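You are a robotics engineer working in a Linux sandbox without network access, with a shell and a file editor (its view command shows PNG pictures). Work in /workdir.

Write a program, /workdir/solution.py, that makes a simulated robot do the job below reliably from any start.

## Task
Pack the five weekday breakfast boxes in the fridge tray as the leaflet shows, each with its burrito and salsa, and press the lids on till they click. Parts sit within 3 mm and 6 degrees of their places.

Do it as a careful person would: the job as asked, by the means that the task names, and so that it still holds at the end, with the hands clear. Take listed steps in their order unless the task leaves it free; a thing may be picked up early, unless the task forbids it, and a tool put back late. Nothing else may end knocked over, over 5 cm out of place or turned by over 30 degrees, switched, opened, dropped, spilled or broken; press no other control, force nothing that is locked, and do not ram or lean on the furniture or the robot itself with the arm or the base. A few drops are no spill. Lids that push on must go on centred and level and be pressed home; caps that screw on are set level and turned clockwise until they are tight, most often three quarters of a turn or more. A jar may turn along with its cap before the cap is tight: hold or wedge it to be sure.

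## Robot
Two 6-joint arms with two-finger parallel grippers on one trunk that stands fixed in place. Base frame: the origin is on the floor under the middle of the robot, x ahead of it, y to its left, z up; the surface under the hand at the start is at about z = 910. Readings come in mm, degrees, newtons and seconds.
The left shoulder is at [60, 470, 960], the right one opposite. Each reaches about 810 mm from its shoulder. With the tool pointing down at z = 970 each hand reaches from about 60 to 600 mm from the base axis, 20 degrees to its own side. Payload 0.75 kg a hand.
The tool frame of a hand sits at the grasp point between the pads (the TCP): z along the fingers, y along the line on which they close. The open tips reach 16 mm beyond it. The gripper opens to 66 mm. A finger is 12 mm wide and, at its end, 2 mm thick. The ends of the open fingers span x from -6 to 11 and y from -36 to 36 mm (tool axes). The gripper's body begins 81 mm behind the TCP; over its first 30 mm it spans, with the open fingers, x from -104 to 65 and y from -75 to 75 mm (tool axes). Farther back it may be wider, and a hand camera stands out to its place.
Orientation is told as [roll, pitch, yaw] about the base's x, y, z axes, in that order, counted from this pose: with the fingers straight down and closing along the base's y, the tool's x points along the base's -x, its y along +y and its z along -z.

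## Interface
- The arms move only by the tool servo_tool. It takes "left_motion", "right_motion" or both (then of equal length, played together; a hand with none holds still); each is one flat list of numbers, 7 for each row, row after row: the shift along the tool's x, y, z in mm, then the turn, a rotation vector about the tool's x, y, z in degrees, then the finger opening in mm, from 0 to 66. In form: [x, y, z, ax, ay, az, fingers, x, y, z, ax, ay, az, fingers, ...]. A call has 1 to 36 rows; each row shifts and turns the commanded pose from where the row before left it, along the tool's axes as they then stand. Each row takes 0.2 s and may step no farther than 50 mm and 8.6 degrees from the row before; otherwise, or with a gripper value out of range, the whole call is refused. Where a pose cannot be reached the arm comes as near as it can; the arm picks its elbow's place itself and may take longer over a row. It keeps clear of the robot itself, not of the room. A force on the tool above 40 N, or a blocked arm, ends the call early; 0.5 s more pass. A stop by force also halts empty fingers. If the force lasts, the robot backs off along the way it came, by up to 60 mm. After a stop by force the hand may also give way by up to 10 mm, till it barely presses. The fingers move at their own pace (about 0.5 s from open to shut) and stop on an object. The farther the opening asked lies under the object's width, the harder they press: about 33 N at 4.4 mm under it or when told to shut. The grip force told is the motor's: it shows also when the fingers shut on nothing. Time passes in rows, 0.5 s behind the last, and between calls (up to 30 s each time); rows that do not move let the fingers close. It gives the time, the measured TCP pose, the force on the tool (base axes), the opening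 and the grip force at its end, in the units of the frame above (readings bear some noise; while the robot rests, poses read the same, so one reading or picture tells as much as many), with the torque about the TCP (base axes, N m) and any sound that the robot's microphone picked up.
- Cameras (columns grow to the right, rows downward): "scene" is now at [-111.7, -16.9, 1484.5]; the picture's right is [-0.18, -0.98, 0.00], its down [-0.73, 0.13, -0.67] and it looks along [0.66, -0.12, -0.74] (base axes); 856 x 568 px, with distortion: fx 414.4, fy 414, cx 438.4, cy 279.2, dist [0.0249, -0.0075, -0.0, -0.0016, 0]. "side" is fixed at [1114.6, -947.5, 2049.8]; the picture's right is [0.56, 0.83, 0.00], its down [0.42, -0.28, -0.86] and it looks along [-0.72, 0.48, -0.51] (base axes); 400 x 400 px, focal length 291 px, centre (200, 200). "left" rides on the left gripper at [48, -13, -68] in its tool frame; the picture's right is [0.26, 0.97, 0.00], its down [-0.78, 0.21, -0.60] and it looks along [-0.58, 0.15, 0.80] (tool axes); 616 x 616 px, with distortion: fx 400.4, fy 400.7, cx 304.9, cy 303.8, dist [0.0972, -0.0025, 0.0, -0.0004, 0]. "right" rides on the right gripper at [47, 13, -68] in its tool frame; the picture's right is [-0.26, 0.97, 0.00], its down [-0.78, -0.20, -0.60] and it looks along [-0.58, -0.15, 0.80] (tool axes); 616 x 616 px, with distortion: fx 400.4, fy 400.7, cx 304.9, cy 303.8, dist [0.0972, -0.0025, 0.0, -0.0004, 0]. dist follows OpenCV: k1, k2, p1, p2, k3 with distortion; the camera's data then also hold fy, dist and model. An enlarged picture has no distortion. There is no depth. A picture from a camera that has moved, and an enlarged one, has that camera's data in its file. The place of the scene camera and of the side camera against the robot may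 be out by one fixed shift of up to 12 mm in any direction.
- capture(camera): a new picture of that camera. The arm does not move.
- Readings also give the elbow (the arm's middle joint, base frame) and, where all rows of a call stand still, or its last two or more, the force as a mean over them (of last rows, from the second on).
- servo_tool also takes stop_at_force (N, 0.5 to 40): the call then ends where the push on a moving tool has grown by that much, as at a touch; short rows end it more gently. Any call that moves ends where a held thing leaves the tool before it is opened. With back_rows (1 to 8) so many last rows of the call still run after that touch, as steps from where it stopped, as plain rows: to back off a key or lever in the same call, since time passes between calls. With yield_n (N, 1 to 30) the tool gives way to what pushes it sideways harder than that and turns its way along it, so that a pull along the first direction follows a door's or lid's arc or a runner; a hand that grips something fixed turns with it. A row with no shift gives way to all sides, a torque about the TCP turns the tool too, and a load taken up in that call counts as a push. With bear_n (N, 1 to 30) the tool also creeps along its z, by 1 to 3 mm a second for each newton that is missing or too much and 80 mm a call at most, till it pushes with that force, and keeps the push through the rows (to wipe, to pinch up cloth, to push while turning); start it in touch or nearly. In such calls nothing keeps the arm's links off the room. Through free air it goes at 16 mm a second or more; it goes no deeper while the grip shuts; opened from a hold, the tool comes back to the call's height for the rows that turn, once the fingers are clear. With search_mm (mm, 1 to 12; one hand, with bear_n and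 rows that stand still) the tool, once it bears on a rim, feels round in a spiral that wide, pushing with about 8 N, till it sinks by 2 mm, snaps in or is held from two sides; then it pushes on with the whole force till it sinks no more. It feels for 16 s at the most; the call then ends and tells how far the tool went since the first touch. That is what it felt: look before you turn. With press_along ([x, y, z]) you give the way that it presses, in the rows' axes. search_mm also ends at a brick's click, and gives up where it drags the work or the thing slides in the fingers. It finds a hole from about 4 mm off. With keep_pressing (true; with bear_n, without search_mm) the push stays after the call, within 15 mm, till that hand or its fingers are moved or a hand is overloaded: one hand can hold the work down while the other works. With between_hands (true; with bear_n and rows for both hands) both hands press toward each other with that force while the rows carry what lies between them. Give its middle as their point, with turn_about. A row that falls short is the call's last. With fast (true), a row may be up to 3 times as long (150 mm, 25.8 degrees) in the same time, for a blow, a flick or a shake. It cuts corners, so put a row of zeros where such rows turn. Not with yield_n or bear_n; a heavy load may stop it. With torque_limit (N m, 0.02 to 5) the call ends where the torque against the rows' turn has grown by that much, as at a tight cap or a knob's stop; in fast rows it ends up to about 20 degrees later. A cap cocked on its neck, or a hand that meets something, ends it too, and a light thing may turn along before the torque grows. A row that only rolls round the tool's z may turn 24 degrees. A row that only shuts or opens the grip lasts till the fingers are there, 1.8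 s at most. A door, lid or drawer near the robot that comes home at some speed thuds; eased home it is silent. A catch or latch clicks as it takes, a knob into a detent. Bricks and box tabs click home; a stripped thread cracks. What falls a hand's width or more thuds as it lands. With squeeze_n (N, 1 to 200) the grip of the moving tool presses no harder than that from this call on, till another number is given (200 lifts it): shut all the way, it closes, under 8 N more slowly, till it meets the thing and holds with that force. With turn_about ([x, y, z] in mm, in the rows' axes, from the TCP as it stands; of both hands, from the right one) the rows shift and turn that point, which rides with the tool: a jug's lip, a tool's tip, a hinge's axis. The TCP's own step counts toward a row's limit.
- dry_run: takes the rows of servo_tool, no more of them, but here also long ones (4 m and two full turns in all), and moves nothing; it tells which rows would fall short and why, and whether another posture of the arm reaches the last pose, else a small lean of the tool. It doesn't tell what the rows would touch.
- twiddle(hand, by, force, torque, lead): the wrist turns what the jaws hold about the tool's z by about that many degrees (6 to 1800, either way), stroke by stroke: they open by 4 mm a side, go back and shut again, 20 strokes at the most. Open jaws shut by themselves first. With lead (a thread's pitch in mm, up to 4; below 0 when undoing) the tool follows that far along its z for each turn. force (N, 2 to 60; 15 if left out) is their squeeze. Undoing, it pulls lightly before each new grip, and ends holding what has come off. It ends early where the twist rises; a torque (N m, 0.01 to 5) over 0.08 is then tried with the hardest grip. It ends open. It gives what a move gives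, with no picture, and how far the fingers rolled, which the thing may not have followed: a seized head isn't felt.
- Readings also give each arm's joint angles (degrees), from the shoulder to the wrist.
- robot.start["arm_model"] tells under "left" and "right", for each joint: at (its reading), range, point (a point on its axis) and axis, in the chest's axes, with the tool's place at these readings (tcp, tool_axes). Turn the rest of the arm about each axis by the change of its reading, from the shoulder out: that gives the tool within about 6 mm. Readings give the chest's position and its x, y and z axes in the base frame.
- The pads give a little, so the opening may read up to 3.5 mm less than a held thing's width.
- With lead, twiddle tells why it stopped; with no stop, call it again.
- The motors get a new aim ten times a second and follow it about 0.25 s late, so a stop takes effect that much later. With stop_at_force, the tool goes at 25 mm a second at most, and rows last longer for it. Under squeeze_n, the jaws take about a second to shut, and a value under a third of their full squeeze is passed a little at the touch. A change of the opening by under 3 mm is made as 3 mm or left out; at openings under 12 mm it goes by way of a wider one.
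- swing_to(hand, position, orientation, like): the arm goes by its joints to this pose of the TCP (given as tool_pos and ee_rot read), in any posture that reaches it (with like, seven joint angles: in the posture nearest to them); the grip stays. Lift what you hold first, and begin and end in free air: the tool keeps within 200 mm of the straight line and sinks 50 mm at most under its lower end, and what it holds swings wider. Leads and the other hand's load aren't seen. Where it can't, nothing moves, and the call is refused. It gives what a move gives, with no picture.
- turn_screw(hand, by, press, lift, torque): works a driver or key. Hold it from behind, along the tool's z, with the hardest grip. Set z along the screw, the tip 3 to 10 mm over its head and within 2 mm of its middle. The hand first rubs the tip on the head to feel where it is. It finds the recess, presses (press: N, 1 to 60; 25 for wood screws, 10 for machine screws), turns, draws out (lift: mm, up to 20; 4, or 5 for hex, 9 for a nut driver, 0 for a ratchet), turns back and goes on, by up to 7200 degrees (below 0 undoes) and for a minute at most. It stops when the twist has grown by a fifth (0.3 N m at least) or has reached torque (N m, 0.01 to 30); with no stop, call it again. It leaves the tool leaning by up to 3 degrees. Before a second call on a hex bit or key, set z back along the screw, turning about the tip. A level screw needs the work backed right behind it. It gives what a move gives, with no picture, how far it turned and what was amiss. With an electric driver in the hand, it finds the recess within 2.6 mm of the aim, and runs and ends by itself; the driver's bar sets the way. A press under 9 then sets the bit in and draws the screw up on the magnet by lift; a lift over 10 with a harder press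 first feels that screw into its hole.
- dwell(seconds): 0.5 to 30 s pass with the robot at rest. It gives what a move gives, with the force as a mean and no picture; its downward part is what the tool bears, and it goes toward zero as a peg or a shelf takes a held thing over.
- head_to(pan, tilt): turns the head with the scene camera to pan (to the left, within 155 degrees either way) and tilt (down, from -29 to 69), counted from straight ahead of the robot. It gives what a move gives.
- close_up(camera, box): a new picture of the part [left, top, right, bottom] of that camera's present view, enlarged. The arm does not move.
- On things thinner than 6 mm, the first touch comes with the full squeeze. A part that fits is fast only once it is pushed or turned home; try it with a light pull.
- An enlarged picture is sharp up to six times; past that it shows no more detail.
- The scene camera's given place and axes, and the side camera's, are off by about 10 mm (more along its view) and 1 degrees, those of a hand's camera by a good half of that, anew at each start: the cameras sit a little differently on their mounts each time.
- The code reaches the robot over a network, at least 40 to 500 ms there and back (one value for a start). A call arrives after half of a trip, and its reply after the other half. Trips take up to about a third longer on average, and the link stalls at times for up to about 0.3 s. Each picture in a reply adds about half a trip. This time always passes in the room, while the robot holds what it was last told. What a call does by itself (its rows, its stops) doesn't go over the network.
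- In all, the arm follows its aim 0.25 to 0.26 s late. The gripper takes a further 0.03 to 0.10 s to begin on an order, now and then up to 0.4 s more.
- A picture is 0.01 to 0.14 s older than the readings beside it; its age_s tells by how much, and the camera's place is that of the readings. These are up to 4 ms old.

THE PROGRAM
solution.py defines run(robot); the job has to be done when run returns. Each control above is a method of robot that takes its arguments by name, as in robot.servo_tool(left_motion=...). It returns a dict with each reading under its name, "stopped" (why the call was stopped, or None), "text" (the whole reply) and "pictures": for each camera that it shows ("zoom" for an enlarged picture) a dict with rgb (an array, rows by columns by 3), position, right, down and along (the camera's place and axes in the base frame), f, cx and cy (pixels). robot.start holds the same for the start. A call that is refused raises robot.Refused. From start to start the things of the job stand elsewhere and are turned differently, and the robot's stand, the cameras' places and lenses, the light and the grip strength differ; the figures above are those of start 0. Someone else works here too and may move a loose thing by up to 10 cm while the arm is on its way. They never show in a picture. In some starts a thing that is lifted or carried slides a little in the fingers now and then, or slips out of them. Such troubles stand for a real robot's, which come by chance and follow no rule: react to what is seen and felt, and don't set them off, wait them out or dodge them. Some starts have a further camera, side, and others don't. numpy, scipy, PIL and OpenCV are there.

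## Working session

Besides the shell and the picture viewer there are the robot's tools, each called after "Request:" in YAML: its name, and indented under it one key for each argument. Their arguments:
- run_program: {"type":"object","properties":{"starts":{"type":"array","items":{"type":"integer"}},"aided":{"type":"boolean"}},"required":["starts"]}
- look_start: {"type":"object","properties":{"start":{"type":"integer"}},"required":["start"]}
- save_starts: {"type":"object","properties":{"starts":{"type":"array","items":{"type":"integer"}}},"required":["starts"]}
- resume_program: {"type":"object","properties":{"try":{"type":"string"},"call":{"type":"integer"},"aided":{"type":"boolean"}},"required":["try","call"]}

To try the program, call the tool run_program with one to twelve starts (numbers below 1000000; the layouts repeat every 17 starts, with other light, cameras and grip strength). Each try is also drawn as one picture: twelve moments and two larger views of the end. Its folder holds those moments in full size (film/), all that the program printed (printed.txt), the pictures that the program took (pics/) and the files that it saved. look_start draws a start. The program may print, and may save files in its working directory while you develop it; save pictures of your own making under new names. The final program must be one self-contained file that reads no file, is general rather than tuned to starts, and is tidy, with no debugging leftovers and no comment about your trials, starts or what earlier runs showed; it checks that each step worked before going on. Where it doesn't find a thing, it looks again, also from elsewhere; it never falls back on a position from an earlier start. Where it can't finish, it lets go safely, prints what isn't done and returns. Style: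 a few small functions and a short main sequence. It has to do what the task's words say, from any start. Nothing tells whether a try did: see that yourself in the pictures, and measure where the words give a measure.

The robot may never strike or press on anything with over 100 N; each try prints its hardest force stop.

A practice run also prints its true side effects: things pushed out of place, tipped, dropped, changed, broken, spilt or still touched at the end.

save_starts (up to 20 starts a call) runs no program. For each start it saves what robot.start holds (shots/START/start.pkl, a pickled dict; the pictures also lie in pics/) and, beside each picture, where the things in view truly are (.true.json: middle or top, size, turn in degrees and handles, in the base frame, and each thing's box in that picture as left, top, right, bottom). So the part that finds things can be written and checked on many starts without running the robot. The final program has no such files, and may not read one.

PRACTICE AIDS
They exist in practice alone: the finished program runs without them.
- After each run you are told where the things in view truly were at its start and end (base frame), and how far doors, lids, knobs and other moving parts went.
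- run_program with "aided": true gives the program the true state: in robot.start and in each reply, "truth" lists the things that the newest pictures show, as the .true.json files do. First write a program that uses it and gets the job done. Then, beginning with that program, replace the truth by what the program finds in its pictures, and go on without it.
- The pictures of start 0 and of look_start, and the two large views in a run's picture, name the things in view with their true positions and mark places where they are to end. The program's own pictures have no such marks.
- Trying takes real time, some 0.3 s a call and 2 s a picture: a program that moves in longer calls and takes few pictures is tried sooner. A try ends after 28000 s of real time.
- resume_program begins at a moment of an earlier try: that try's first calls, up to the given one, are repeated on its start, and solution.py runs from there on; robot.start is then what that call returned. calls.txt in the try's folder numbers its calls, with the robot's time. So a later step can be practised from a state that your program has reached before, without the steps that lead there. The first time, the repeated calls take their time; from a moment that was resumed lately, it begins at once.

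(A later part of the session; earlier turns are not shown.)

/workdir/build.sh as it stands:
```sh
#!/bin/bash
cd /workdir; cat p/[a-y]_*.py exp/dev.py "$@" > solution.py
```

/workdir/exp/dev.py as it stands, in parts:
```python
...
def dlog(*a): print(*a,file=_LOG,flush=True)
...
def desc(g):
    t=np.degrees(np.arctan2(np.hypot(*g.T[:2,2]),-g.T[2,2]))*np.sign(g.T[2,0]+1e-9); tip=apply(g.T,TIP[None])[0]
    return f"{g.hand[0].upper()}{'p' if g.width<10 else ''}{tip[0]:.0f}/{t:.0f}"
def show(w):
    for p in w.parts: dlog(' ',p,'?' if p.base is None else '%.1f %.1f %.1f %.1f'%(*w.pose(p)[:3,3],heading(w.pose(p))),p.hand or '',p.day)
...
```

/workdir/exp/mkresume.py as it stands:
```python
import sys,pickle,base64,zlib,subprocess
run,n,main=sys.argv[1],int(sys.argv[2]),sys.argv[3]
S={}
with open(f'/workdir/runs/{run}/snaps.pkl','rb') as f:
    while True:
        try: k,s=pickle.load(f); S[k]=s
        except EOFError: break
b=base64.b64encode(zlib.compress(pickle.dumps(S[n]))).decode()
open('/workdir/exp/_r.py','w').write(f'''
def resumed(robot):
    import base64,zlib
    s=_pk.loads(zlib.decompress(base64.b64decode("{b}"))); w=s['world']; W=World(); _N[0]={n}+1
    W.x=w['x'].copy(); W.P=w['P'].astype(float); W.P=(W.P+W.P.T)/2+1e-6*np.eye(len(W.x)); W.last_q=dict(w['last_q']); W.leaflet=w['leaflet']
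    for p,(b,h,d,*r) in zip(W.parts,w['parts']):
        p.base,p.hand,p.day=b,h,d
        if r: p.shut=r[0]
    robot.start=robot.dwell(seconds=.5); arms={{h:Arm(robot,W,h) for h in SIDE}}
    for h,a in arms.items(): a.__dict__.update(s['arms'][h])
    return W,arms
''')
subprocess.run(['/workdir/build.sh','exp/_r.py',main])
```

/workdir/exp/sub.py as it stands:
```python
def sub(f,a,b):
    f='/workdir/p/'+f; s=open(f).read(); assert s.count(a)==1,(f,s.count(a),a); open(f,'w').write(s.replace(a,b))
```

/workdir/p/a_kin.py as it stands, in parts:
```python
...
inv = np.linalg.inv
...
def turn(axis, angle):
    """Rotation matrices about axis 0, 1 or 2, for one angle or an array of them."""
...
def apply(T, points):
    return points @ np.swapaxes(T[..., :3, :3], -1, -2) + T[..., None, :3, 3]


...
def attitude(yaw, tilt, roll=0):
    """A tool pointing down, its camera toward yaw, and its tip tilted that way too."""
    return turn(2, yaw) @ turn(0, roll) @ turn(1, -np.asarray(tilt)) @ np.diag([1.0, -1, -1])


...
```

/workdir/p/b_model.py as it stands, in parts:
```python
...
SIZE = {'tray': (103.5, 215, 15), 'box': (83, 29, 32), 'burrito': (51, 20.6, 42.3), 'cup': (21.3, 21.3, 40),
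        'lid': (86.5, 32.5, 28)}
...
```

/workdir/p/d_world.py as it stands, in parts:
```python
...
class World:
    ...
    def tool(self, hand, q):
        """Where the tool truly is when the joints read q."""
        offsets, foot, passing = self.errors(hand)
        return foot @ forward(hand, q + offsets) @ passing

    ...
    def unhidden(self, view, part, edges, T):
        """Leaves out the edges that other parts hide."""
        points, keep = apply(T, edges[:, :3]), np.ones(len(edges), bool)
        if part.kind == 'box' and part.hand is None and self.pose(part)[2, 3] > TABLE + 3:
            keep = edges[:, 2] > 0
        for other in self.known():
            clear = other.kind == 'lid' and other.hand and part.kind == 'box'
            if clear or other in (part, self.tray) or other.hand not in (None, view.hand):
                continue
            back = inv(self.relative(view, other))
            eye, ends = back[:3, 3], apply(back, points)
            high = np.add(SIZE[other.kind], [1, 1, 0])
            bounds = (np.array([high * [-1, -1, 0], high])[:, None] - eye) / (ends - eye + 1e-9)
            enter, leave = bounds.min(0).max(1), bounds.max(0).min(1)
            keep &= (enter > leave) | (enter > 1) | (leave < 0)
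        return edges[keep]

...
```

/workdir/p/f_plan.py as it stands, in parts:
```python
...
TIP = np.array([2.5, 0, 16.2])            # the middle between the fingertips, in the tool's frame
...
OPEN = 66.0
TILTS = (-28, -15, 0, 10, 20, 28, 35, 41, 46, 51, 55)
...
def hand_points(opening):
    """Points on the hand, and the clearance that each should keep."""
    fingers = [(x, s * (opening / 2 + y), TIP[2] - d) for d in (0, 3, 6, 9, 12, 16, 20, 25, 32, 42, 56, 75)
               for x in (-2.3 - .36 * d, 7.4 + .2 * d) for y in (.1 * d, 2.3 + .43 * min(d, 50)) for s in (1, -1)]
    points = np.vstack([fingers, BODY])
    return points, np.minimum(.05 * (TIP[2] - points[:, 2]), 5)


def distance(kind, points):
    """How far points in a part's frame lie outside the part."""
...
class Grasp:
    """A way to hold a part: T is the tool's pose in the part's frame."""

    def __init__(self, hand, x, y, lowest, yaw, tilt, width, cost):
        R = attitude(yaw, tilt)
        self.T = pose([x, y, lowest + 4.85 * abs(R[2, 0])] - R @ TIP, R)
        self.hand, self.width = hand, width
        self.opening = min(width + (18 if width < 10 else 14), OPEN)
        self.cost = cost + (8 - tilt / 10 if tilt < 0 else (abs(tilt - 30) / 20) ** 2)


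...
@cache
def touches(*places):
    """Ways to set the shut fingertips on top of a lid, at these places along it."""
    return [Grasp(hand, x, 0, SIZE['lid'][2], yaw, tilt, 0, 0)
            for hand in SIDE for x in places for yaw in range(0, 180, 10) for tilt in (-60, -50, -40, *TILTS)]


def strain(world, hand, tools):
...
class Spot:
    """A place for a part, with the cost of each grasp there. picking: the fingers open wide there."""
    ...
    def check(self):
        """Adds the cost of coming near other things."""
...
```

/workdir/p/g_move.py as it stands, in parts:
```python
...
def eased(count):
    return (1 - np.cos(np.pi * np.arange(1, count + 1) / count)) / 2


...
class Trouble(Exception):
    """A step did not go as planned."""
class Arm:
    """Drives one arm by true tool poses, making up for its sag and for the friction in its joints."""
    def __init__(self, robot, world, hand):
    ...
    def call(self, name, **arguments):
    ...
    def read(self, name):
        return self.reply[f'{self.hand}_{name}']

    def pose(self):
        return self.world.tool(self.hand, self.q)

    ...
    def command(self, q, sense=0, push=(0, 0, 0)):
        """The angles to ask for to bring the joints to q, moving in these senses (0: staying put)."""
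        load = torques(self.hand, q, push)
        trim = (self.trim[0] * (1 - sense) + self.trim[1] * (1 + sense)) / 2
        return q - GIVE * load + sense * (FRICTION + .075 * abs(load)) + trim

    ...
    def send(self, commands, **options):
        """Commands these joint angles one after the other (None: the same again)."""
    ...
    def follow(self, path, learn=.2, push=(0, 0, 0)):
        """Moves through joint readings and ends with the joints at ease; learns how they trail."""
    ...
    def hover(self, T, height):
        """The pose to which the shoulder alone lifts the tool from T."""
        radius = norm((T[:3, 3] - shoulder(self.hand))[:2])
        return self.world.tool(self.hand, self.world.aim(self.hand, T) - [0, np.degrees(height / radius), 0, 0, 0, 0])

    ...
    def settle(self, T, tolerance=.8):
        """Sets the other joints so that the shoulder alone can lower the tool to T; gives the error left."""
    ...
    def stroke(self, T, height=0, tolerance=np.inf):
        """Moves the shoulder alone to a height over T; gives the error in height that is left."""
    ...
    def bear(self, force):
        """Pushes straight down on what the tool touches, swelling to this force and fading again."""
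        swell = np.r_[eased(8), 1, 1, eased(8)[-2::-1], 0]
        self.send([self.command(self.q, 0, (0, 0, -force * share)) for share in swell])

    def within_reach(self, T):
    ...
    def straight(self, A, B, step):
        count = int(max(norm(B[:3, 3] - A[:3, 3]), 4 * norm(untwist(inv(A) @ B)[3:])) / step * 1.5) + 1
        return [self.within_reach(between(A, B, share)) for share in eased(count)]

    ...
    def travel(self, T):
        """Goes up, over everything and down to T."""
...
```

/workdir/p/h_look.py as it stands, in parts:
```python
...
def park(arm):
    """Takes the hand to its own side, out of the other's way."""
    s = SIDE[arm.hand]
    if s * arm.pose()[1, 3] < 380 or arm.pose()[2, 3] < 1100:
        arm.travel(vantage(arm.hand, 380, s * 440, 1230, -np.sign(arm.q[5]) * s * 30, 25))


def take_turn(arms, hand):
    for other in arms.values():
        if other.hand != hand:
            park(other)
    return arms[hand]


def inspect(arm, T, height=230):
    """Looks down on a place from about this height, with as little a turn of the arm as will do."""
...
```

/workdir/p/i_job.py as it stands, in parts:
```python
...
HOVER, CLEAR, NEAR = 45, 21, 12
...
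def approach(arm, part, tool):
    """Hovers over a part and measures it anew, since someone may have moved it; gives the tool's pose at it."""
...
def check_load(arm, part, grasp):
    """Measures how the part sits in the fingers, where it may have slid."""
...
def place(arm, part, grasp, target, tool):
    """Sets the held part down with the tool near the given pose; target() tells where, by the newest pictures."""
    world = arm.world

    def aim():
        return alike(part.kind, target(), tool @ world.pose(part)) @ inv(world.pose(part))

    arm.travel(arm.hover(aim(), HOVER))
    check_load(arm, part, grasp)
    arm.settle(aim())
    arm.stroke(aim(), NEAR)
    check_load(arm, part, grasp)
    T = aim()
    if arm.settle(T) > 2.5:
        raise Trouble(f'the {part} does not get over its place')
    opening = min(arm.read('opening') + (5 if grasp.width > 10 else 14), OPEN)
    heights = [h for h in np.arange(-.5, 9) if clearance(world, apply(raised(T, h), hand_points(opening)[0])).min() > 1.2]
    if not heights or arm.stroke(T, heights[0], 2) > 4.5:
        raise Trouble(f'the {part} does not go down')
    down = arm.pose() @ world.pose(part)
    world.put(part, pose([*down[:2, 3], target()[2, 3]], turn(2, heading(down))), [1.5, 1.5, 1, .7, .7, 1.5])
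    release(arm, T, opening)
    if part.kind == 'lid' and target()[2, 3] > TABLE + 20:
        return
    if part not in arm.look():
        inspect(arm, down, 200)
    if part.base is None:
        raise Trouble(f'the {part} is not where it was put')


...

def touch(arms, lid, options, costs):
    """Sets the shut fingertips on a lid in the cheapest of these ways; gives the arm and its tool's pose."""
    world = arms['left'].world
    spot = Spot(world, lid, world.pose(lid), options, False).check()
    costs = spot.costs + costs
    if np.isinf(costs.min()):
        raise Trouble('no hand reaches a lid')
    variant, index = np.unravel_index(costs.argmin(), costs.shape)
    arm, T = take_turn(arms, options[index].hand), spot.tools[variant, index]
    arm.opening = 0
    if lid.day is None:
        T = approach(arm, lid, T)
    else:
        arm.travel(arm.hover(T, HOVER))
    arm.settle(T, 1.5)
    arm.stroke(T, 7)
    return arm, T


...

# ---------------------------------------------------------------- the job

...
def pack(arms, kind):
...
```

View /workdir/v/a.png

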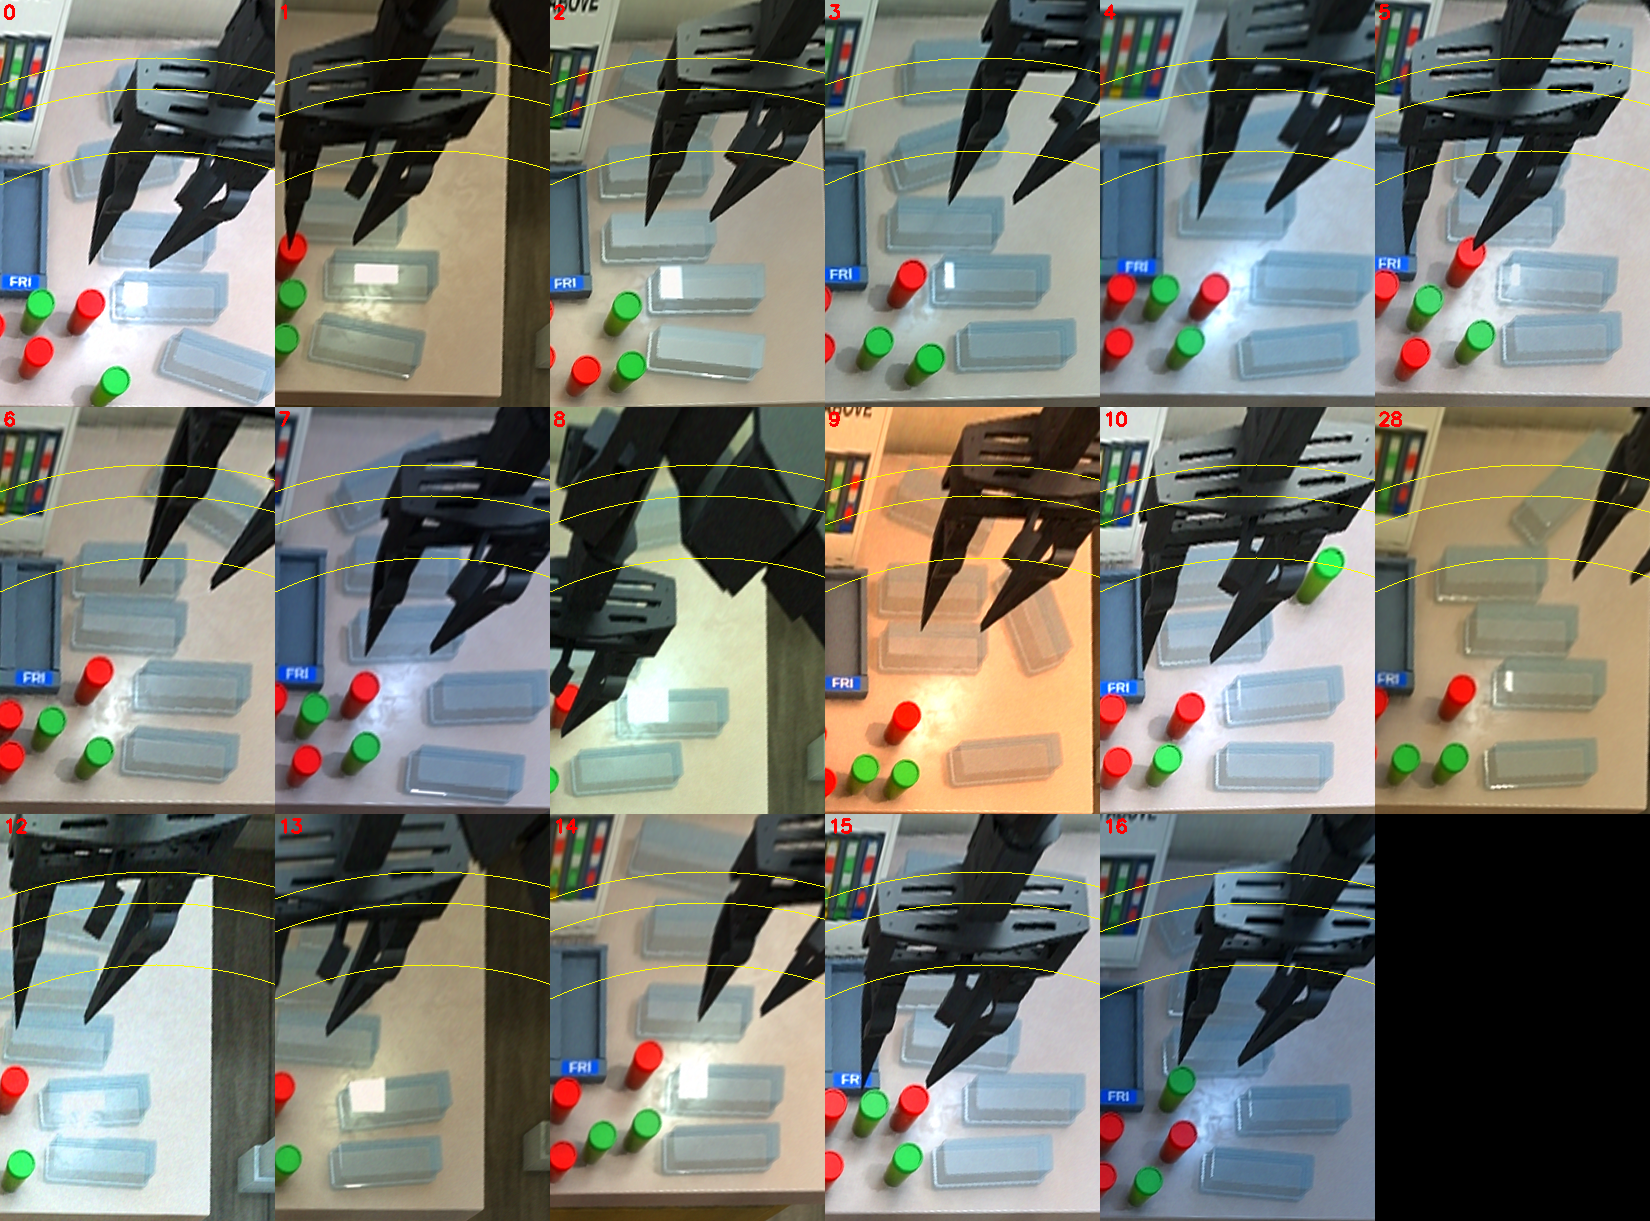

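```bash
cd /workdir && cat > /tmp/e.py <<'E'
exec(open('/workdir/exp/sub.py').read())
sub('f_plan.py','''    def __init__(self, hand, x, y, lowest, yaw, tilt, width, cost):
        R = attitude(yaw, tilt)
        self.T = pose([x, y, lowest + 4.85 * abs(R[2, 0])] - R @ TIP, R)
        self.hand, self.width = hand, width
''','''    def __init__(self, hand, x, y, lowest, yaw, tilt, width, cost, spin=0, way=None):
        R = attitude(yaw, tilt) @ turn(2, spin)
        self.T = pose([x, y, lowest + abs(R[2]) @ [4.85, width / 2, 0]] - R @ TIP, R)
        self.hand, self.width, self.way = hand, width, way
''')
sub('f_plan.py','''@cache
def touches(*places):
    """Ways to set the shut fingertips on top of a lid, at these places along it."""
    return [Grasp(hand, x, 0, SIZE['lid'][2], yaw, tilt, 0, 0)
            for hand in SIDE for x in places for yaw in range(0, 180, 10) for tilt in (-60, -50, -40, *TILTS)]
''','''@cache
def presses():
    """Ways to set the shut fingertips on the middle of a lid, the more upright the better."""
    return [Grasp(hand, 0, 0, SIZE['lid'][2], yaw, tilt, 0, tilt / 20)
            for hand in SIDE for yaw in range(0, 180, 10) for tilt in TILTS if tilt >= 0]


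@cache
def rakes():
    """Ways to draw a lid nearer: hooked behind its far edge, or, farther off, pushed at its end by one finger."""
    options = []
    for hand, s in product(SIDE, (1, -1)):
        for tilt, over, skew in product((45, 50, 55, 59, 62), (9, 16), range(-40, 41, 10)):
            depth = (over - 2.5) * np.tan(np.radians(79 - tilt))
            options.append(Grasp(hand, 58 * s, 28.4 + over, 28 - depth, skew - 90, -tilt, 0,
                                 abs(skew) / 20 - min(depth, 7), way=(0, -90, 0)))
        options += [Grasp(hand, 62 * s, -8, 14, skew - 90, -tilt, OPEN - 3, 8 + abs(skew) / 10, 28 * s, (-50 * s, -42, 0))
                    for tilt in (55, 60, 64) for skew in (-10, 0, 10)]
    return options
''')
s=open('/workdir/p/i_job.py').read()
a=s.index('def touch(arms'); b=s.index('# ---------------------------------------------------------------- the job')
s=s[:a]+'''def touch(arms, lid, options):
    """Brings the fingertips just short of a lid in the cheapest of these ways; gives arm, way and tool pose."""
    world = arms['left'].world
    spot = Spot(world, lid, world.pose(lid), options, False).check()
    costs = spot.costs.min(0) + [option.cost for option in options]
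    if np.isinf(costs.min()):
        raise Trouble('no hand reaches a lid')
    option, T = options[costs.argmin()], spot.tool(costs.argmin())
    arm = take_turn(arms, option.hand)
    arm.opening = option.opening if option.width else 0
    if lid.day is None:
        T = approach(arm, lid, T)
    else:
        arm.travel(arm.hover(T, HOVER))
    arm.settle(T, 1.5)
    arm.stroke(T, NEAR)
    arm.settle(T, 1.5)
    return arm, option, T


def drag(arms, lid):
    """Draws a lid that lies too far for a grasp toward the robot."""
    world = arms['left'].world
    start = world.pose(lid)
    arm, rake, T = touch(arms, lid, rakes())
    rake.cost += 1
    arm.stroke(T, 0, 2)
    way = (T @ inv(rake.T))[:3, :3] @ rake.way
    end = pose(way) @ T
    arm.follow(world.aim(arm.hand, np.array(arm.straight(T, end, 6))), 0, (0, 0, 0 if rake.width else -3))
    arm.stroke(end, HOVER)
    arm.opening, lid.base = OPEN, None
    inspect(arm, pose(way / 2) @ start, 250)


def press(arms, lid):
    """Presses on a lid, and harder if it does not click."""
    arm, _, T = touch(arms, lid, presses())
    arm.stroke(T, 3)
    arm.clicks = 0
    for force in (6, 12, 20, 30):
        arm.bear(force)
        if arm.clicks:
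            lid.shut = True
            break
    arm.stroke(T, HOVER)


'''+s[b:]
open('/workdir/p/i_job.py','w').write(s)
sub('g_move.py','''        """Pushes straight down on what the tool touches, swelling to this force and fading again."""
        swell = np.r_[eased(8), 1, 1, eased(8)[-2::-1], 0]
        self.send([self.command(self.q, 0, (0, 0, -force * share)) for share in swell])
''','''        """Creeps straight down until the tool pushes with this force."""
        self.sent = None
        self.call('servo_tool', **{self.hand + '_motion': [0, 0, 0, 0, 0, 0, self.opening] * 12}, bear_n=force,
                  press_along=(-self.pose()[2, :3]).tolist())
''')
sub('i_job.py','''    arm.stroke(aim(), NEAR)
    check_load(arm, part, grasp)
''','''    arm.stroke(aim(), NEAR)
    if part.kind != 'lid':
        check_load(arm, part, grasp)
''')
sub('d_world.py','''            clear = other.kind == 'lid' and other.hand and part.kind == 'box'
            if clear or other in''','''            if other in''')
E
python3 /tmp/e.py
cat >> exp/dev.py <<'E'
_bear=Arm.bear
def _dbear(self,f):
    a=self.pose(); _bear(self,f); dlog('   bear',_N[0],f,'tip',apply(self.pose(),TIP[None])[0],'by',apply(self.pose(),TIP[None])[0]-apply(a,TIP[None])[0],self.read('ft_force'))
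Arm.bear=_dbear
_touch=touch
def touch(arms,lid,options):
    r=_touch(arms,lid,options); dlog('   touch',desc(r[1]),r[1].way,apply(r[2],TIP[None])[0]); return r
E
cat > exp/r2.py <<'E'
def zoom(robot,T,tag):
    p=robot.capture(camera='scene')['pictures']['scene']; c=(T[:3,3]-p['position'])@np.array([p['right'],p['down'],p['along']]).T
    u,v=p['cx']+p['f']*c[0]/c[2],p['cy']+p['f']*c[1]/c[2]
    cv2.imwrite(f'z{tag}.png',robot.close_up(camera='scene',box=[int(u-50),int(v-50),int(u+50),int(v+50)])['pictures']['zoom']['rgb'][:,:,::-1])
_goal=goal_pose
def goal_pose(world,kind,day): return _goal(world,kind,day)@pose({4:[0,0,0],3:[2.5,0,0],2:[0,2.5,0],1:[0,0,0],0:[0,0,0]}[day])
_press=press
def press(arms,lid):
    arm=arms['right']; T=arm.world.pose(lid); park(arm); zoom(arm.robot,T,f'{lid.day}a'); _press(arms,lid); park(arm); zoom(arm.robot,T,f'{lid.day}b')
def run(robot):
    world,arms=resumed(robot)
    try: pack(arms,'lid')
    except Trouble as e: print('stop',e)
    finally:
        show(world); print(round(_tm.time()-_T0))
E
python3 exp/mkresume.py 017_start4 527 exp/r2.py; cat > /tmp/a.py <<'E'
exec(open('exp/base.py').read())
for g in rakes()[::23]+rakes()[90:99:4]+rakes()[189:198:4]:
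    p=apply(g.T,hand_points(g.width+3)[0]); print(g.way,apply(g.T,TIP[None])[0],'lid %.1f'%distance('lid',p).min(),'low %.1f'%p[:,2].min(),p[p[:8,2].argmin()])
E
python3 /tmp/a.py
```

```text
(0, -90, 0) [58.   37.4  27.05] lid -1.0 low 23.6 [54.62 35.71 23.58]
(0, -90, 0) [58.   37.4  28.11] lid -0.7 low 24.4 [57.07 34.04 24.36]
(0, -90, 0) [58.   44.4  25.96] lid -1.1 low 19.6 [55.3  42.72 21.95]
(0, -90, 0) [58.   44.4  27.24] lid -0.8 low 13.9 [57.45 41.52 23.04]
(-50, -42, 0) [62.   -8.   29.62] lid 7.4 low 12.5 [ 92.51 -14.79  12.5 ]
(0, -90, 0) [-58.    44.4   22.32] lid -0.9 low 18.9 [-57.57  40.65  18.86]
(0, -90, 0) [-58.    37.4   29.08] lid -0.5 low 22.7 [-59.97  34.89  25.07]
(0, -90, 0) [-58.    37.4   29.79] lid -5.8 low 16.5 [-57.53  34.5   25.59]
(0, -90, 0) [-58.    44.4   28.15] lid 0.5 low 9.7 [-59.5   42.1   23.83]
(0, -90, 0) [58.   44.4  22.32] lid -0.8 low 18.9 [54.62 42.71 18.86]
(0, -90, 0) [58.   44.4  24.23] lid 0.2 low 20.5 [57.07 41.04 20.48]
(0, -90, 0) [58.   37.4  29.79] lid -0.3 low 16.5 [55.44 35.96 25.59]
(0, -90, 0) [58.  37.4 30.3] lid -0.3 low 11.8 [57.38 34.73 25.97]
(0, -90, 0) [-58.    37.4   27.05] lid -1.0 low 23.6 [-60.59  34.66  23.58]
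(0, -90, 0) [-58.    37.4   28.11] lid -0.7 low 24.4 [-57.72  33.92  24.36]
(0, -90, 0) [-58.    44.4   25.96] lid 0.0 low 19.6 [-59.97  41.89  21.95]
(0, -90, 0) [-58.    44.4   27.24] lid -12.8 low 13.9 [-57.53  41.5   23.04]
(50, -42, 0) [-62.    -8.    30.52] lid 5.7 low 12.1 [-90.87 -18.45  12.42]
(-50, -42, 0) [62.   -8.   29.62] lid 2.4 low 12.5 [ 88.35 -24.82  12.5 ]
(-50, -42, 0) [62.   -8.   30.52] lid 5.7 low 12.1 [ 90.87 -18.45  12.42]
(-50, -42, 0) [62.   -8.   31.14] lid 6.9 low 5.7 [ 92.02 -12.01  12.36]
(50, -42, 0) [-62.    -8.    29.62] lid 7.4 low 12.5 [-92.51 -14.79  12.5 ]
(50, -42, 0) [-62.    -8.    30.52] lid 5.7 low 12.1 [-90.87 -18.45  12.42]
(50, -42, 0) [-62.    -8.    31.14] lid 2.3 low 5.7 [-88.84 -22.04  12.36]
```

```bash
cd /workdir && cat > /tmp/e.py <<'E'
exec(open('/workdir/exp/sub.py').read())
sub('f_plan.py','''                    for tilt in (55, 60, 64) for skew in (-10, 0, 10)]
    return options
''','''                    for tilt in (55, 60, 64) for skew in (-10, 0, 10)]
    return [rake for rake in options if distance('lid', apply(rake.T, hand_points(rake.width + 3)[0])).min() > -1.5]
''')
E
python3 /tmp/e.py; python3 exp/mkresume.py 017_start4 527 exp/r2.py
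```

```text
(no output)
```

Request:
resume_program:
  try: "017_start4"
  call: 527
  aided: true

```text
start 4: the program ran to its end; ended at 1844 s after 257 calls; force stops 0; side effects: none; picture: runs/028_start4/film.png
truly, at the start (base frame, mm): fridge tray middle [546.0, -74.0, 918.0], turned -90.0 degrees; breakfast box middle [423.0, 277.0, 926.0], turned 176.0 degrees; red-taped burrito middle [352.0, 153.0, 931.0], turned -88.0 degrees; salsa cup middle [321.0, -211.0, 930.0], turned -90.0 degrees; breakfast box middle [641.0, 298.0, 926.0], turned 176.0 degrees; green-taped burrito middle [339.0, -153.0, 931.0], turned -90.0 degrees; salsa cup middle [402.0, -214.0, 930.0], turned -90.0 degrees; breakfast box middle [783.0, 203.0, 926.0], turned 82.0 degrees; red-taped burrito middle [349.0, -6.0, 931.0], turned -87.0 degrees; salsa cup middle [401.0, -279.0, 930.0], turned -157.0 degrees; breakfast box middle [329.0, 309.0, 926.0], turned 174.0 degrees; green-taped burrito middle [349.0, 64.0, 931.0], turned -98.0 degrees; salsa cup middle [323.0, -319.0, 930.0], turned -121.0 degrees; breakfast box middle [524.0, 285.0, 926.0], turned -5.0 degrees; red-taped burrito middle [372.0, -75.0, 931.0], turned -90.0 degrees; salsa cup middle [403.0, -354.0, 930.0], turned -78.0 degrees
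truly, at the end (base frame, mm): fridge tray middle [547.0, -74.0, 918.0], turned -90.0 degrees; breakfast box middle [557.0, 97.0, 932.0], turned -90.0 degrees; red-taped burrito middle [584.0, 97.0, 941.0], turned -90.0 degrees; salsa cup middle [500.0, 10.0, 940.0], turned -27.0 degrees; breakfast box middle [557.0, 11.0, 932.0], turned -90.0 degrees; green-taped burrito middle [582.0, -158.0, 941.0], turned 91.0 degrees; salsa cup middle [498.0, -244.0, 940.0], turned 139.0 degrees; breakfast box middle [555.0, -73.0, 932.0], turned -90.0 degrees; red-taped burrito middle [580.0, -74.0, 941.0], turned -88.0 degrees; salsa cup middle [504.0, -160.0, 940.0], turned -146.0 degrees; breakfast box middle [556.0, -158.0, 932.0], turned -90.0 degrees; green-taped burrito middle [583.0, 9.0, 941.0], turned -89.0 degrees; salsa cup middle [501.0, -73.0, 940.0], turned -31.0 degrees; breakfast box middle [555.0, -245.0, 932.0], turned -90.0 degrees; red-taped burrito middle [581.0, -245.0, 941.0], turned -89.0 degrees; salsa cup middle [500.0, 95.0, 940.0], turned 3.0 degrees
Trying again: the clear lid does not go down
805
```

```bash
cd /workdir && grep -vE "^  (grey|red|green|blue|orange|yellow|clear) |settle|fingers" runs/028_start4/log.txt | cut -c1-200
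```

```text
ADVANCE 528 lid [4, 3, 2, 1, 0]
PICK 528 clear lid (545,-407,910,89) R-30/28
  look 532 r t=1228 clid:1.00/65
   stroke 535 0 0.1 n 2 [0.2 0.2 0.  0.2 0.8 0. ] F [3.6, -1.4, 1.3]
  look 538 r t=1240 clid:0.86/43 held [-0.4 -0.1  0.4 -0.2 -0.8  0.2] op 54.6
PLACE 538 clear lid [ 552.2 -251.5  940.5] 0
  look 541 r t=1255 clid:0.93/42 held [ 0.7 -0.3 -0.9 -0.3  2.   0.3] op 54.6
   stroke 545 12 0.1 n 1 [-0.2 -0.1 -0.1 -0.2 -0.3  0.1] F [2.2, 0.4, -0.4]
   ~ 547 bur[580, -246, 941][0, -1, 0]
   stroke 548 -0.5 2.1 n 3 [ 0.1 -0.8 -0.1  0.1 -0.6  0.1] F [-3.6, -2.1, -1.3]
   result [ 0.1 -0.6  0.  -0.1 -0.1 -0.1]
PRESS 552 (552,-252,940,-1)
   stroke 555 12 1.0 n 1 [-0.5 -1.1  0.  -0.1 -0.7  0. ] F [4.4, 0.5, 1.6]
   touch Rp0/20 None [ 552.4 -252.1  970.2]
   stroke 557 3 0.5 n 1 [-0.5 -0.1  0.  -0.6 -0.2 -0.3] F [-1.8, -0.5, -0.1]
   ~ 558 cup[499, -244, 940][1, 0, 0] box[556, -244, 932][1, 1, 0] bur[582, -245, 941][2, 1, 0]
   ! 558 servo_tool None ['heard: snap']
   bear 558 6 tip [ 555.2 -251.2  973.9] by [3.4 1.1 0.2] [3.2, 0.9, 7.6]
   ~ 559 cup[498, -244, 940][-1, 0, 0] box[555, -245, 932][-1, -1, 0] bur[580, -245, 941][-2, 0, 0]
ADVANCE 562 lid [3, 2, 1, 0]
PICK 562 clear lid (649,-436,910,101) R45/46
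  look 565 r t=1325 clid:0.98/66
   stroke 570 0 1.8 n 3 [ 0.3  0.3  0.   0.3  0.3 -0.1] F [-0.9, -0.4, -0.8]
  look 573 r t=1339 clid:0.82/45 held [-0.9  0.4  1.5 -0.8  2.1  0.1] op 54.2
PLACE 573 clear lid [ 555.4 -166.2  940. ] -1
  look 575 r t=1345 clid:0.82/45 held [ 0.2  0.1  0.3 -0.   0.6  0.1] op 54.2
   stroke 577 12 0.9 n 1 [ 0.3 -0.1  0.5  0.3  0.1 -0.5] F [1.0, 0.8, -0.9]
   stroke 578 -0.5 1.6 n 1 [ 1.7 -0.5  0.   1.7 -0.8 -0. ] F [0.8, 0.7, -0.6]
   result [ 1.8 -0.6 -0.  -0.1  0.2 -0.1]
PRESS 582 (557,-167,940,179)
   stroke 584 12 -0.6 n 1 [-1.8 -0.8  0.  -1.7 -0.8  0. ] F [-4.3, -3.4, -2.9]
   touch Rp0/20 None [ 557.2 -166.8  969.7]
   stroke 587 3 3.1 n 1 [ 1.   0.1  0.   1.1  0.1 -0. ] F [2.5, 2.9, 4.2]
   ~ 588 bur[581, -159, 941][1, 1, 0] cup[501, -161, 940][2, 1, 0] box[555, -159, 932][1, 1, 0]
   bear 588 6 tip [ 560.6 -164.7  975.8] by [2.5 2.1 0.1] [3.2, 1.6, 10.9]
   ~ 589 bur[582, -158, 941][1, 1, 0] cup[502, -160, 940][1, 1, 0] box[556, -158, 932][1, 1, 0]
   bear 589 12 tip [ 561.4 -164.1  975. ] by [ 0.9  0.6 -0.8] [0.7, 1.0, 13.6]
   ~ 590 tra[547, -73, 917][0, 1, -1] bur[583, -158, 941][1, 0, 0] cup[503, -160, 940][1, 0, 0] box[557, -157, 932][1, 1, 0] bur[581, -245, 941][1, 0, 0]
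   bear 590 20 tip [ 562.7 -163.7  974.9] by [ 1.3  0.4 -0.1] [-4.1, -2.6, 22.6]
   ~ 591 cup[500, 10, 940][0, 1, 0] cup[505, -160, 940][2, 0, 0]
   bear 591 30 tip [ 565.2 -163.6  974.6] by [ 2.5  0.1 -0.2] [-6.5, -4.7, 32.8]
   ~ 592 tra[547, -73, 918][0, 0, 1] bur[582, -158, 941][-1, 0, 0] cup[504, -160, 940][-1, 0, 0] box[556, -158, 932][-1, -1, 0]
ADVANCE 595 lid [2, 1, 0]
PICK 595 clear lid (436,-527,910,87) R-30/35
  look 597 r t=1400 clid:0.97/65
   stroke 599 0 1.2 n 1 [-0.9  0.1  0.  -0.9  0.3  0.3] F [-0.1, 0.5, -1.1]
  look 602 r t=1410 clid:0.86/43 held [-0.1  1.1  0.   0.2  0.2  0.2] op 54.6
PLACE 602 clear lid [553.1 -79.3 940.5] -1
  look 604 r t=1418 clid:0.82/44 held [ 0.1  0.   0.  -0.1  0.2 -0.1] op 54.6
   stroke 605 12 0.1 n 1 [-1.1  0.1 -0.3 -1.1 -0.2  0.3] F [-0.5, 0.3, -1.6]
   ~ 608 box[555, -75, 932][1, 0, 0] bur[579, -76, 941][1, 1, 0] cup[500, -76, 940][1, 0, 0]
   ~ 610 box[556, -75, 932][1, 0, 0]
   ~ 611 box[556, -74, 932][0, 1, 0] bur[580, -76, 941][1, 0, 0] cup[501, -75, 940][1, 1, 0]
   stroke 611 -0.5 6.8 n 4 [ 3.6  1.4 -1.2  3.6  3.8  1.2] F [2.1, 2.8, 10.2]
TROUBLE in place the clear lid does not go down
RECOVER 611 
   ~ 612 bur[580, -75, 941][0, 1, 0]
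   stroke 616 1 -1.4 n 1 [-1.2  1.2 -0.  -1.4  1.2  0. ] F [-2.3, -0.5, -0.5]
INSPECT 619 [ 435.2 -484. ]
  look 621 r t=1456 clid:0.96/45 +clear lid
ADVANCE 621 lid [2, 1, 0]
PICK 621 clear lid (433,-525,910,87) R-30/28
  look 623 r t=1460 clid:1.00/61
   stroke 625 0 0.4 n 1 [-1.5 -0.3  0.  -1.5  0.   0.1] F [-2.6, -1.1, -1.6]
  look 628 r t=1471 clid:0.81/42 held [-0.5  1.   0.7 -1.   0.2 -0.1] op 54.6
PLACE 628 clear lid [553.1 -79.3 940.5] -1
  look 630 r t=1478 clid:0.80/44 held [ 0.2  0.1  0.   0.5  0.4 -0.2] op 54.6
   stroke 634 12 -3.8 n 1 [-0.4  0.4  0.2 -0.4  0.8 -0.2] F [2.5, 2.7, 0.7]
   ~ 636 box[555, -73, 932][-1, 1, 0] cup[501, -74, 940][0, 1, 0]
   ~ 637 box[556, -73, 932][1, 0, 0] bur[581, -75, 941][1, 0, 0] cup[502, -74, 940][1, 0, 0]
   stroke 637 -0.5 2.5 n 2 [ 2.2  0.3 -1.   2.1  0.2  1. ] F [6.3, 6.4, 5.6]
   result [ 2.2  0.3 -0.  -0.3  0.  -0. ]
PRESS 641 (555,-79,940,179)
   stroke 644 12 -6.5 n 1 [ 1.   0.7  0.   0.8  0.6 -0.1] F [-0.2, -0.3, -1.2]
   touch Rp0/28 None [555.2 -79.  970.8]
   ~ 645 bur[581, -74, 941][0, 1, 0]
   stroke 645 3 1.1 n 1 [ 1.8  1.4 -0.   1.5  1.3 -0.1] F [3.7, 2.7, 6.3]
   ~ 646 box[556, -72, 932][0, 1, 0] cup[502, -73, 940][0, 1, 0]
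   bear 646 6 tip [557.9 -76.7 974.2] by [ 1.   0.9 -0.7] [5.3, 5.3, 7.5]
   ~ 647 box[557, -72, 932][1, 0, 0] bur[582, -73, 941][1, 1, 0] cup[503, -72, 940][1, 1, 0]
   bear 647 12 tip [559.  -75.9 974.4] by [1.1 0.8 0.2] [1.5, 1.3, 14.7]
   ~ 648 tra[547, -73, 917][0, 0, -1] box[557, -71, 932][0, 1, 0] bur[583, 10, 941][0, 1, 0]
   ! 648 servo_tool None ['heard: snap']
   bear 648 20 tip [559.8 -74.9 972.1] by [ 0.8  1.1 -2.3] [-3.9, -3.6, 20.3]
   ~ 649 tra[547, -73, 918][0, 0, 1] box[554, -73, 932][-3, -2, 0] bur[579, -75, 941][-3, -2, 0] cup[500, -74, 940][-3, -2, 0]
   ~ 651 box[555, -73, 932][1, 0, 0] bur[580, -74, 941][1, 1, 0] cup[501, -73, 940][1, 1, 0]
ADVANCE 652 lid [1, 0]
PICK 652 clear lid (326,-506,910,96) R-45/46
  look 655 r t=1543 clid:1.00/64
   stroke 658 0 0.3 n 1 [ 0.  -0.1  0.   0.  -0.4  0.2] F [0.9, -0.9, 0.1]
  look 661 r t=1557 clid:1.00/39 held [-0.1 -0.1 -0.1 -0.4 -0.2 -0. ] op 54.6
PLACE 661 clear lid [556.6   4.5 940.4] 0
  look 664 r t=1574 gtra:1.00/22 clid:0.87/39 held [-0.1 -0.  -0.1  0.3  0.1 -0. ] op 54.6
   stroke 667 12 -0.4 n 1 [-0.4  0.2  0.1 -0.4 -0.  -0.1] F [-2.5, -5.0, -2.8]
   stroke 670 -0.5 2.9 n 3 [ 0.5  0.6  0.4  0.5  0.3 -0.4] F [-4.0, -4.9, 2.3]
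   result [ 0.5  0.5 -0.  -0.1 -0.   0.1]
PRESS 674 (557,5,940,-0)
   stroke 676 12 2.2 n 1 [-1.8  1.7  0.  -1.9  1.8  0. ] F [-1.3, 2.8, 0.0]
   touch Lp0/41 None [557.1   5.  971.6]
   stroke 679 3 2.5 n 1 [-1.7 -0.6  0.  -1.7 -0.6  0.3] F [-2.4, 3.3, -2.2]
   ~ 680 bur[583, 9, 941][0, -1, 0]
   bear 680 6 tip [557.6   2.5 975.4] by [ 2.2 -1.9 -1.7] [3.6, -3.2, 7.3]
   ~ 681 cup[500, 9, 940][0, -1, 0]
   bear 681 12 tip [557.9   2.1 974.8] by [ 0.3 -0.3 -0.5] [1.0, -1.1, 13.0]
   ~ 682 tra[547, -73, 917][0, 0, -1] cup[500, 10, 940][0, 1, 0] bur[583, 10, 941][0, 1, 0]
   bear 682 20 tip [561.8  -1.4 974.5] by [ 3.9 -3.5 -0.3] [3.7, -4.4, 20.0]
   ~ 683 bur[583, 9, 941][0, -1, 0]
   ! 683 servo_tool None ['heard: snap']
   bear 683 30 tip [565.2  -5.2 973.7] by [ 3.4 -3.8 -0.9] [7.3, -6.8, 32.2]
   ~ 684 bur[583, 10, 941][0, 1, 0]
   ~ 685 tra[547, -73, 918][0, 0, 1]
ADVANCE 686 lid [0]
DRAG 686 (784,-408,910,119)
  look 690 r t=1640 
INSPECT 690 [ 784.1 -407.6]
  look 692 r t=1648 clid:1.00/39
  look 694 r t=1657 
   stroke 696 12 3.3 n 1 [-1.9  0.2  0.  -1.8  0.3 -0.1] F [-2.6, 0.9, -1.5]
   touch Rp-58/-62 (0, -90, 0) [ 795.1 -336.5  938.1]
   stroke 700 0 2.6 n 3 [ 1.5  0.7  0.   1.6  0.8 -0.2] F [6.8, -0.9, 1.8]
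INSPECT 702 [ 744.8 -429.6]
  look 705 r t=1686  +clear lid
ADVANCE 705 lid [0]
PICK 705 clear lid (710,-449,910,122) R45/46
  look 707 r t=1696 clid:1.00/65
   stroke 713 0 0.5 n 2 [-0.5 -0.5  0.  -0.6 -0.4 -0.3] F [7.3, 1.7, -1.0]
  look 716 r t=1712 clid:1.00/44 held [-1.4  2.7  4.   0.1 -0.3  2.5] op 54.6
PLACE 716 clear lid [350. -40. 910.] 90
  look 719 r t=1725 clid:1.00/45 held [-2.2  0.1  0.6 -0.1  0.8  0.1] op 54.6
   stroke 725 12 -3.5 n 1 [ 1.5  0.9 -0.2  1.   0.9  0.2] F [-0.6, -0.3, -1.4]
   stroke 728 -0.5 0.2 n 1 [ 0.4  0.7 -0.3  0.4  0.7  0.3] F [-1.8, -2.2, 0.6]
  look 732 r t=1747 gtra:1.00/40 clid:1.00/71
   result [ 0.5 -1.2 -0.2  0.1 -0.   0.2]
ADVANCE 732 lid [0]
PICK 733 clear lid (351,-40,910,-90) L-30/35
  look 736 l t=1766 clid:1.00/71
   stroke 738 0 -0.6 n 1 [ 0.1 -0.3 -0.   0.1 -0.3 -0. ] F [-1.8, 2.1, -1.1]
  look 741 l t=1776 clid:1.00/41 held [-0.7  0.2  0.1  0.3 -0.1  0.2] op 54.6
PLACE 741 clear lid [556.9  92.8 940.4] -1
  look 744 l t=1790 clid:0.80/40 held [ 0.1  0.8  0.2  0.2  0.7 -0.1] op 54.6
   stroke 746 12 1.1 n 1 [-0.1 -0.7  0.2 -0.1 -0.3 -0.2] F [0.8, -0.1, 0.3]
   ~ 747 box[556, 98, 932][0, -1, 0] bur[583, 99, 941][0, -1, 0] cup[499, 97, 940][0, -1, 0]
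   ~ 748 box[557, 98, 932][1, 0, 0] bur[583, 98, 941][0, -1, 0] cup[499, 96, 940][0, -1, 0]
   stroke 750 -0.5 3.5 n 4 [ 1.1 -1.3  0.5  1.1 -0.1 -0.5] F [-2.7, 1.2, 3.6]
   result [ 1.2 -0.7 -0.   0.2  0.1 -0.4]
PRESS 753 (558,92,940,-1)
   stroke 756 12 -0.3 n 1 [-0.2 -0.5  0.  -0.1 -0.5  0.1] F [-2.6, 1.9, -1.3]
   touch Lp0/28 None [558.1  92.  970.7]
   ! 757 servo_tool None ['heard: snap']
   stroke 757 3 1.4 n 1 [-0.5 -0.3  0.  -0.5 -0.3  0.1] F [1.1, -0.8, 0.6]
   ~ 758 box[557, 97, 932][0, -1, 0] cup[500, 95, 940][1, -1, 0]
   bear 758 6 tip [558.4  90.4 975.1] by [ 0.9 -1.4  0. ] [4.0, -1.2, 9.0]
   ~ 759 bur[583, 97, 941][0, -1, 0]
   bear 759 12 tip [558.9  89.7 975. ] by [ 0.5 -0.7 -0.1] [0.6, 0.1, 13.8]
   ~ 760 tra[547, -73, 917][0, 0, -1] bur[584, 97, 941][1, 0, 0] bur[583, 9, 941][0, -1, 0]
   bear 760 20 tip [560.5  89.  974.9] by [ 1.6 -0.7 -0.1] [-4.2, 4.9, 22.2]
   ~ 761 tra[547, -74, 917][0, -1, 0] box[557, 96, 932][0, -1, 0]
   bear 761 30 tip [562.2  87.4 974.4] by [ 1.7 -1.6 -0.6] [-6.4, 4.6, 32.5]
   ~ 762 tra[547, -74, 918][0, 0, 1] box[557, 97, 932][0, 1, 0]
```

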